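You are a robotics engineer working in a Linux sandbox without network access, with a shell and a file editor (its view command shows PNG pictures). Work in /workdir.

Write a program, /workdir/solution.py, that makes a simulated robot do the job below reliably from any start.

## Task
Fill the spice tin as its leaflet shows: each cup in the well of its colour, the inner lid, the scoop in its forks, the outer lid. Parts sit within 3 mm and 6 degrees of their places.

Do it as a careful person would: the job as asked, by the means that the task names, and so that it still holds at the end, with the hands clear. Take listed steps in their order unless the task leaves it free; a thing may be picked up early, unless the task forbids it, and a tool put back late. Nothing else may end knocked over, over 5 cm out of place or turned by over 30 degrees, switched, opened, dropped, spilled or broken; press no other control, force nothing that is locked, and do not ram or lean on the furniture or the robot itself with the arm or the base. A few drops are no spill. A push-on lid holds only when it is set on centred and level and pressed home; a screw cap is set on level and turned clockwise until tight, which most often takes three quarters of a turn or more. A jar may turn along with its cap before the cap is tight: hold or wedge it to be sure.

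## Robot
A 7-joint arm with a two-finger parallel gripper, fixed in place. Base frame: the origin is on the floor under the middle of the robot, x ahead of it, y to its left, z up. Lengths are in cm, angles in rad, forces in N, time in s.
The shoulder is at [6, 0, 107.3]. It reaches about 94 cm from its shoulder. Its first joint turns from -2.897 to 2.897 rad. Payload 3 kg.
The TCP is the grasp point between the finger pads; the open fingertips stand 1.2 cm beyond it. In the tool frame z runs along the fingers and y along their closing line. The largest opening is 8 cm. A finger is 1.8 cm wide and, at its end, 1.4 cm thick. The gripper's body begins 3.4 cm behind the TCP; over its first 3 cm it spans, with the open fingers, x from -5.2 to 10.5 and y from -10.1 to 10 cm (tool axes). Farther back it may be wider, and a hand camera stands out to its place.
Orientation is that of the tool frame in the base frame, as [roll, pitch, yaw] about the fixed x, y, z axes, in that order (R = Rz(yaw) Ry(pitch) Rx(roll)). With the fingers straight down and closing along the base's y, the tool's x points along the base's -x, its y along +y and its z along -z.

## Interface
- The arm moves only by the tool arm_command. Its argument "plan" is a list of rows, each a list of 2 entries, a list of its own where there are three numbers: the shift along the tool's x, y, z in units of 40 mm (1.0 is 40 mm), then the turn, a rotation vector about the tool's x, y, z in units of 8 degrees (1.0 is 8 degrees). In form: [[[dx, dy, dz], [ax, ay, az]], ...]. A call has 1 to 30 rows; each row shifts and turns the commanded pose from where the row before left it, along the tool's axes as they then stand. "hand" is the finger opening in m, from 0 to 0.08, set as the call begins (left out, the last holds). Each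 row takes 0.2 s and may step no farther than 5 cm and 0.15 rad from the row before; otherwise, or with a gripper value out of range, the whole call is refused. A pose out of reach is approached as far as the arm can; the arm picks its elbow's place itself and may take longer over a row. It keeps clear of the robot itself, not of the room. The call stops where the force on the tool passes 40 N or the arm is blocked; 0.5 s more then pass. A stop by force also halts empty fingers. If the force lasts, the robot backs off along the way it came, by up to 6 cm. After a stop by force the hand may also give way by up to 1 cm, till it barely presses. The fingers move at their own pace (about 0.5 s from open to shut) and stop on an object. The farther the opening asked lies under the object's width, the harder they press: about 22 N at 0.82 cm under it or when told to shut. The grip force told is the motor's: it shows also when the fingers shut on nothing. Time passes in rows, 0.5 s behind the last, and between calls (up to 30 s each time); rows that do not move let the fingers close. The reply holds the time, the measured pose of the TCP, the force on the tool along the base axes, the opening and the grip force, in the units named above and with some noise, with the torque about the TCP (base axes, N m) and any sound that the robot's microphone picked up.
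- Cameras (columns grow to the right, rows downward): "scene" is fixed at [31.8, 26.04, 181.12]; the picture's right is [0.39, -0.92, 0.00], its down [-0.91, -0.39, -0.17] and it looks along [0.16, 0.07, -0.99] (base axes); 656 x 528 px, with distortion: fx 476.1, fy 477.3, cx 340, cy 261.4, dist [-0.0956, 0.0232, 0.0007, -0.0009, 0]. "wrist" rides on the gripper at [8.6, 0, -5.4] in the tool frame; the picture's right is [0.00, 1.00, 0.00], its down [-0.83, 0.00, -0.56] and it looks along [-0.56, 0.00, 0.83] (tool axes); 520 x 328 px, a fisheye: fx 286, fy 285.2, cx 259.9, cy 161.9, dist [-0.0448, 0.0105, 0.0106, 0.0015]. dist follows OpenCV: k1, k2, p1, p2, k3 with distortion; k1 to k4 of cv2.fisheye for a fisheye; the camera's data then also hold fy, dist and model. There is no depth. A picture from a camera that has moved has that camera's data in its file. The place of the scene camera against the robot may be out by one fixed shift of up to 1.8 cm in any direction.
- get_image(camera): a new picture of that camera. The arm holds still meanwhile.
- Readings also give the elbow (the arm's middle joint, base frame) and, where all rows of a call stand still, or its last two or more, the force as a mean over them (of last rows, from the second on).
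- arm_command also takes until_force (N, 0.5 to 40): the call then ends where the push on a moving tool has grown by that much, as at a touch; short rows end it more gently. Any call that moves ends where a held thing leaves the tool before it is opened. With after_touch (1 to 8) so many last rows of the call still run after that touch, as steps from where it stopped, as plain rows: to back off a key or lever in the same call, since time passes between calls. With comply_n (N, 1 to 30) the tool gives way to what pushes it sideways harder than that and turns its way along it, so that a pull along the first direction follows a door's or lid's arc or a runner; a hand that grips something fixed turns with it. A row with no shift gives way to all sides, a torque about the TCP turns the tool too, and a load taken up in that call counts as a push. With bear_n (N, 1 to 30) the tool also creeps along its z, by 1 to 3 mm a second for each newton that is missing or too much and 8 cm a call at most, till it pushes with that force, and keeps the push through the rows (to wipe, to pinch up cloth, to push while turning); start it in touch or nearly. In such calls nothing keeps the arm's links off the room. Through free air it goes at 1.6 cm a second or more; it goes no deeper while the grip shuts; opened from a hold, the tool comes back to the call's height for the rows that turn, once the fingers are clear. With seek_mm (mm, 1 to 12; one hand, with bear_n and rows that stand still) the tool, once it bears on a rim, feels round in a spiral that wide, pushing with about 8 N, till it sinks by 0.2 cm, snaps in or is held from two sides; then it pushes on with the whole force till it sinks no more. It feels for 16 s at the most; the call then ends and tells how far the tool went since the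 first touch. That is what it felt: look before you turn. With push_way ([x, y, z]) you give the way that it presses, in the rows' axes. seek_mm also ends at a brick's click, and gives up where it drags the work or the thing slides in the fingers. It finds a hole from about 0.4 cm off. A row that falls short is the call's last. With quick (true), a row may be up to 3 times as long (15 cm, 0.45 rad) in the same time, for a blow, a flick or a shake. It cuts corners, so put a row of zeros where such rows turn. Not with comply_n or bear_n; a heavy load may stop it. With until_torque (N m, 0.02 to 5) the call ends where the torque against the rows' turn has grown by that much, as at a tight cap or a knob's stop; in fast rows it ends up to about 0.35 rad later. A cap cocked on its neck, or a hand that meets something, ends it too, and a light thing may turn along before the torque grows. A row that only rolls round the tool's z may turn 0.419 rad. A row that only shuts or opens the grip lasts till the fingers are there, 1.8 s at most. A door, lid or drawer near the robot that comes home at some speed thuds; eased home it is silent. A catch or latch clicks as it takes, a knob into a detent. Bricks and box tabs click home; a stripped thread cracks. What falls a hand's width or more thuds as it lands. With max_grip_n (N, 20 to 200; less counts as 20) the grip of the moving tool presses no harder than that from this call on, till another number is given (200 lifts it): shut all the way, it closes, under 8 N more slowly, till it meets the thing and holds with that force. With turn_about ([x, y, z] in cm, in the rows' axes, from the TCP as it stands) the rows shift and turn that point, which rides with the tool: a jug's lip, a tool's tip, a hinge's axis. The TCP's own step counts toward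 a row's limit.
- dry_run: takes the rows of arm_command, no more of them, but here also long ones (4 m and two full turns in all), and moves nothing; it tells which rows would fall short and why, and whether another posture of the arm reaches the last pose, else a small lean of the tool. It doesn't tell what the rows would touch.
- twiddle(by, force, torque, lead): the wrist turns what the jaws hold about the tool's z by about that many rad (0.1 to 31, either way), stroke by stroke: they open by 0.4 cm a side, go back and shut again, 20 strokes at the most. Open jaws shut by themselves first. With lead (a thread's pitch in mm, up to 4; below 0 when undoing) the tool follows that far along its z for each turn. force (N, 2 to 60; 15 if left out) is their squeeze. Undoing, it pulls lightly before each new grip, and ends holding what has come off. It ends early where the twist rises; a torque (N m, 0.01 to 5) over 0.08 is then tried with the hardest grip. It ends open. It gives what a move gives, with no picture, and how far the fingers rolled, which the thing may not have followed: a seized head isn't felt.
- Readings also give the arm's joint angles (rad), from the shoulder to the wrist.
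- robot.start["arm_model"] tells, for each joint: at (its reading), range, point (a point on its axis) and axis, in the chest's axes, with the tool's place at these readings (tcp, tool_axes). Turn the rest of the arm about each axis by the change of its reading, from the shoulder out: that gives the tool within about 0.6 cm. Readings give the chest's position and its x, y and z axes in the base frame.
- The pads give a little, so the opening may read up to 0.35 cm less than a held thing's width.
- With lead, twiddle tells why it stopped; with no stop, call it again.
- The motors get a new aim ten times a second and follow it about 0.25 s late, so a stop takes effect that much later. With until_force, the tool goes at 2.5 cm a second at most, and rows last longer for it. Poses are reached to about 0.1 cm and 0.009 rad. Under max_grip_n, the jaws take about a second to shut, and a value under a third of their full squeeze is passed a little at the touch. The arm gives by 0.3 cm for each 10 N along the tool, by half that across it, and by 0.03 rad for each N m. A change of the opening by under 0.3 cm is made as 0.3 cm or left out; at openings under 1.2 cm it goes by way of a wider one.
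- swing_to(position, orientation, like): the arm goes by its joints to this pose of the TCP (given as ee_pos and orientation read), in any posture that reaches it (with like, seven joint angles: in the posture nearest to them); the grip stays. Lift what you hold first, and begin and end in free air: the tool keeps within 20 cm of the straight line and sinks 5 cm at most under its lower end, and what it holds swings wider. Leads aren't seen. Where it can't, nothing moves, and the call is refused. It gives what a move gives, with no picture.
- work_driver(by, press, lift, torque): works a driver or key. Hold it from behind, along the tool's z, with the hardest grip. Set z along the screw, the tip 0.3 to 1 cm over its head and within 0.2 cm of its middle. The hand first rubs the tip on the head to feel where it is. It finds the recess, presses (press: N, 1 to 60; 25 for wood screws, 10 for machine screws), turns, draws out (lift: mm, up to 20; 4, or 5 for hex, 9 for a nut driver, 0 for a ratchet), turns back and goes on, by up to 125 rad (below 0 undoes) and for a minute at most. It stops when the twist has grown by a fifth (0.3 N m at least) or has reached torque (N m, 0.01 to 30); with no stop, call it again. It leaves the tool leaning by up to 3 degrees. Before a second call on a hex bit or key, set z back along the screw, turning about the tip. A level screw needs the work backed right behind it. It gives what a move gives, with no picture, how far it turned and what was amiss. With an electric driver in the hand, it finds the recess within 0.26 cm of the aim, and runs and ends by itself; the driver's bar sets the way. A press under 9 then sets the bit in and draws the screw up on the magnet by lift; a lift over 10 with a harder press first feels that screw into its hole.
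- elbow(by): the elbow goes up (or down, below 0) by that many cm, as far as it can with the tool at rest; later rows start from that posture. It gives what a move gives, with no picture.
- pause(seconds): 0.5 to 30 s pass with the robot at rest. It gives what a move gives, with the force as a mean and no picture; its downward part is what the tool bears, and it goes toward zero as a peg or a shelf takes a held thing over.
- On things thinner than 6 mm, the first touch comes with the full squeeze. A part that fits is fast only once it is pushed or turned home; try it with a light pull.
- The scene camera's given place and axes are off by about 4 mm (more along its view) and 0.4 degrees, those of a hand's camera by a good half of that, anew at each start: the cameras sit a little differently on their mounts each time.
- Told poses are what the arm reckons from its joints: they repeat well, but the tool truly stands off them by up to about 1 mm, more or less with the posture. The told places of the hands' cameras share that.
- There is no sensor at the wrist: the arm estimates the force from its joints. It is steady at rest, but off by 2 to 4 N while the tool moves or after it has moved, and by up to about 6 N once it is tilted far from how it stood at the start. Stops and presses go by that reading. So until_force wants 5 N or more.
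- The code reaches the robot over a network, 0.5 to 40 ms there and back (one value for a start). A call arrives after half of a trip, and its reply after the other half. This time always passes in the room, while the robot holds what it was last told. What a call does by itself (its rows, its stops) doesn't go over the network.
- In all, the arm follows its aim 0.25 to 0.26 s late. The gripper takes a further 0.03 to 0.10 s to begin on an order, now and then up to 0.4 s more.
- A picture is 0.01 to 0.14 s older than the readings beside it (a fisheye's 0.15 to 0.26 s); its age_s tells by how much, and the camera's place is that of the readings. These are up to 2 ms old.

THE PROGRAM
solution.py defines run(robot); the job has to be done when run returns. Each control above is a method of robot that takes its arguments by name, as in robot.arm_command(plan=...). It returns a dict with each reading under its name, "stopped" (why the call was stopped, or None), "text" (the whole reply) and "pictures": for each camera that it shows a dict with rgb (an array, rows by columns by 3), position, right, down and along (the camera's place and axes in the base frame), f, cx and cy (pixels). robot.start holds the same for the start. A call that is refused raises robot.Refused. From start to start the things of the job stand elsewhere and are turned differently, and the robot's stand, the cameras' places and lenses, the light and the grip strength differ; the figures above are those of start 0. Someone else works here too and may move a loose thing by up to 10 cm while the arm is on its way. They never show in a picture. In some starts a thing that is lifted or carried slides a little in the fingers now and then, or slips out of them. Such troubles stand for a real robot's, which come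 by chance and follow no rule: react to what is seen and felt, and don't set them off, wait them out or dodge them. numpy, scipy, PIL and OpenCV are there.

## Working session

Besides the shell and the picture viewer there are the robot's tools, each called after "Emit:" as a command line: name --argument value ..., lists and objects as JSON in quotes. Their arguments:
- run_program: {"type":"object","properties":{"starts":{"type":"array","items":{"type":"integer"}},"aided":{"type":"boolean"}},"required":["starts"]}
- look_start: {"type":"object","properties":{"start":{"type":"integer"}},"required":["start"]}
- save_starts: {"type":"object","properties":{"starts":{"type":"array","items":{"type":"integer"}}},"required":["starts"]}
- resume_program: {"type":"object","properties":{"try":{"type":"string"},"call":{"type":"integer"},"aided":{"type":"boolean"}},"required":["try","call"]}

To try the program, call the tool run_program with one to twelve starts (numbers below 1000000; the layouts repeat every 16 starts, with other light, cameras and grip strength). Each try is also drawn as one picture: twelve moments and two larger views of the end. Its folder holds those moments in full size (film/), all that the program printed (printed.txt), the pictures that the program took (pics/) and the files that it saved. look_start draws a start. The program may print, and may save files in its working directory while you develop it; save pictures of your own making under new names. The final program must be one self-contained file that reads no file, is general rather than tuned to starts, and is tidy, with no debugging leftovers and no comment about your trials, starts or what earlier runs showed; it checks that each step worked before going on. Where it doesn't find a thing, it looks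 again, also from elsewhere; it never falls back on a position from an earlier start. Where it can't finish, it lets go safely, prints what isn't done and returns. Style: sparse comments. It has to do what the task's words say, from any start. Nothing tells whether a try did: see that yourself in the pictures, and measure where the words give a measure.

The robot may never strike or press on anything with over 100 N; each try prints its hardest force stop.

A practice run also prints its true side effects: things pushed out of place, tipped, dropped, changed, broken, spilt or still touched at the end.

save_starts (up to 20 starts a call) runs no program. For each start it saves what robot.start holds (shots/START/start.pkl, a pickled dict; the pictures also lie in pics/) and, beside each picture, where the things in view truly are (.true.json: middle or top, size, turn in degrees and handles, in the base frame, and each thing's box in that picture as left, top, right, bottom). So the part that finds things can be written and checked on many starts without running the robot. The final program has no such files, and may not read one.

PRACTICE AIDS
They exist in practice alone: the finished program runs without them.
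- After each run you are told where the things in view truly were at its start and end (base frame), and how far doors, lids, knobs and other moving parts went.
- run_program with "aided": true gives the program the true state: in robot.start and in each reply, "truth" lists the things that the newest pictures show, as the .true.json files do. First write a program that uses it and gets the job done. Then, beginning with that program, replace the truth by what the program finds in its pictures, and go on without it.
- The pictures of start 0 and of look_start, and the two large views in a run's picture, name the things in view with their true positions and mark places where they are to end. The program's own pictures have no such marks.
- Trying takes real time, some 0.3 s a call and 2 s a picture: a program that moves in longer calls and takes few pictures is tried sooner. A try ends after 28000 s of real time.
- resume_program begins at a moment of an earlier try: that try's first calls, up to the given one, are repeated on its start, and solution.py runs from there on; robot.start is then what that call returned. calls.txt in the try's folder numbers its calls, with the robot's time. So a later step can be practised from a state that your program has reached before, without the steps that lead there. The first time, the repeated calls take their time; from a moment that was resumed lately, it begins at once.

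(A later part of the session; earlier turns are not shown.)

```bash
cd /workdir/dev && cmp ../solution.py bak/ctx8/final_045.py && echo same && wc -l ../solution.py && python3 -m py_compile ../solution.py && grep -n -i -E "truth|open\(|imwrite|debug|pickle|start [0-9]" ../solution.py | head; grep -n "#" ../solution.py | head -40
```

```text
same
1310 ../solution.py
1266:    def reopen(self):
1294:                self.reopen()
27:# ---------------------------------------------------------------- geometry
94:# ---------------------------------------------------------------- shapes
105:# A cylinder or tube that stands on its pose; one with no height is glass and hides nothing.
108:# edges: rows of point, direction, the side that it shows from (zero for any) and bulge
109:#   (the outline of a rounded part lies that far beside the point)
110:# patches: points with their colour
111:# radii, rise: the circles that the part is spotted by, and their height over its origin
112:# level: the height of the origin at rest
113:# spread: how far a first guess of the pose may be off
114:# turns: how many ways round to try
115:# flip: the move that turns over a part which looks much the same upside down
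116:# bar: the score that a fit has to pass
233:# ---------------------------------------------------------------- camera
365:# ---------------------------------------------------------------- finding
539:# ---------------------------------------------------------------- arm
693:# ---------------------------------------------------------------- grasps
695:# width, opening, release: finger gaps when holding, taking and letting go
696:# bites: where on the part the pads' middles may close, the best first
697:# pitch: how far the hand may lean against the part at the tin, in degrees
698:# leans: how far it may pitch and roll against a part that is only set aside
699:# spins: how many ways round the hand may stand to the part
700:# play: how far the part may sit off its planned pose in the fingers
701:# foot: how far the part reaches below its origin
702:# depth: how far it sinks into its place
703:# proud: how high over its place it may stand to be let go
704:# slack: how far beside its place it may be seen to count as in it
705:# wrong_way: the cost of setting the part down turned otherwise than its place
723:# For a part that stands, lies or is upside down: the tilt from which it drops onto its foot or its side.
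810:# ---------------------------------------------------------------- the job
817:# The camera's stops over the counter: bearing in degrees, distance from the shoulder, pitch in degrees.
820:# hold: the part's pose in the tool's axes; source: where it was taken from
828:        self.workplace = eye + along * (BOARD - eye[2]) / along[2]  # where the scene camera points
830:        self.places = {}  # likely poses of the tin and of the loose parts
831:        self.guessed = {"tin", *SHAPES}  # those not yet seen closely
832:        self.sources = {}  # where the parts were first taken from
833:        self.seated = {}  # poses of the finished parts, in the tin's axes
864:    # ------------------------------------------------------------ looking
1040:    # ------------------------------------------------------------ handling
1216:    # ------------------------------------------------------------ steps
```

```bash
cd /workdir && D=$(dirname $(find . -maxdepth 3 -type d -name "054_start222" | head -1)) && echo $D && for t in $D/045_start* $D/054_start*; do echo "== $t"; cut -c1-200 $t/printed.txt | head -12; done
```

```text
./runs
== ./runs/045_start200
Another try at the salt cup: a move was stopped (stopped in row 9: the held thing left the tool; the commanded pose is now the measured one).
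Another try at the cardamom cup: a move was stopped (stopped in row 5: the held thing left the tool; the commanded pose is now the measured one).
Another try at the scoop: a move was stopped (stopped in row 18: the held thing left the tool; the commanded pose is now the measured one).
== ./runs/045_start201
Another try at the mustard seed cup: a move was stopped (stopped in row 6: the held thing left the tool; the commanded pose is now the measured one).
Something has shifted under the outer lid, so it comes off again.
== ./runs/045_start202
Something has shifted under the outer lid, so it comes off again.
== ./runs/045_start203
Another try at the salt cup: a move was stopped (stopped in row 5: the held thing left the tool; the commanded pose is now the measured one).
Another try at the scoop: a move was stopped (stopped in row 6: the held thing left the tool; the commanded pose is now the measured one).
== ./runs/045_start204
Another try at the salt cup: the salt cup has moved.
== ./runs/045_start205
Another try at the turmeric cup: the turmeric cup has moved.
== ./runs/045_start206
Another try at the mustard seed cup: a move was stopped (stopped in row 6: the held thing left the tool; the commanded pose is now the measured one).
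Stopped: the mustard seed cup was not found. Not done: mustard seed cup, inner lid, scoop, outer lid.
== ./runs/045_start207
Another try at the chilli cup: the chilli cup has moved.
== ./runs/045_start208
== ./runs/045_start209
== ./runs/045_start210
== ./runs/045_start211
Another try at the turmeric cup: a move was stopped (stopped in row 15: the held thing left the tool; the commanded pose is now the measured one).
== ./runs/054_start212
Another try at the chilli cup: the chilli cup has moved.
Another try at the salt cup: a move was stopped (stopped in row 5: the held thing left the tool; the commanded pose is now the measured one).
== ./runs/054_start213
Another try at the chilli cup: a move was stopped (stopped in row 5: the held thing left the tool; the commanded pose is now the measured one).
Another try at the salt cup: a move was stopped (stopped in row 5: the held thing left the tool; the commanded pose is now the measured one).
Another try at the inner lid: a move was stopped (stopped in row 6: the held thing left the tool; the commanded pose is now the measured one).
== ./runs/054_start214
== ./runs/054_start215
Another try at the cumin cup: a move was stopped (stopped in row 6: the held thing left the tool; the commanded pose is now the measured one).
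Another try at the cumin cup: a move was stopped (stopped in row 11: the held thing left the tool; the commanded pose is now the measured one).
== ./runs/054_start216
Another try at the mustard seed cup: a move was stopped (stopped in row 8: the held thing left the tool; the commanded pose is now the measured one).
Another try at the mustard seed cup: a move was stopped (stopped in row 8: the held thing left the tool; the commanded pose is now the measured one).
Another try at the rose petal cup: a move was stopped (stopped in row 6: the held thing left the tool; the commanded pose is now the measured one).
Another try at the rose petal cup: a move was stopped (stopped in row 5: the held thing left the tool; the commanded pose is now the measured one).
Another try at the scoop: a move was stopped (stopped in row 17: the held thing left the tool; the commanded pose is now the measured one).
== ./runs/054_start217
== ./runs/054_start218
Another try at the mustard seed cup: a move was stopped (stopped in row 5: the held thing left the tool; the commanded pose is now the measured one).
== ./runs/054_start219
Another try at the salt cup: the salt cup has moved.
== ./runs/054_start220
Another try at the salt cup: the salt cup has moved.
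== ./runs/054_start221
Another try at the turmeric cup: a move was stopped (stopped in row 8: the held thing left the tool; the commanded pose is now the measured one).
Another try at the cardamom cup: a move was stopped (stopped in row 9: the held thing left the tool; the commanded pose is now the measured one).
== ./runs/054_start222
Something has shifted under the outer lid, so it comes off again.
== ./runs/054_start223
```

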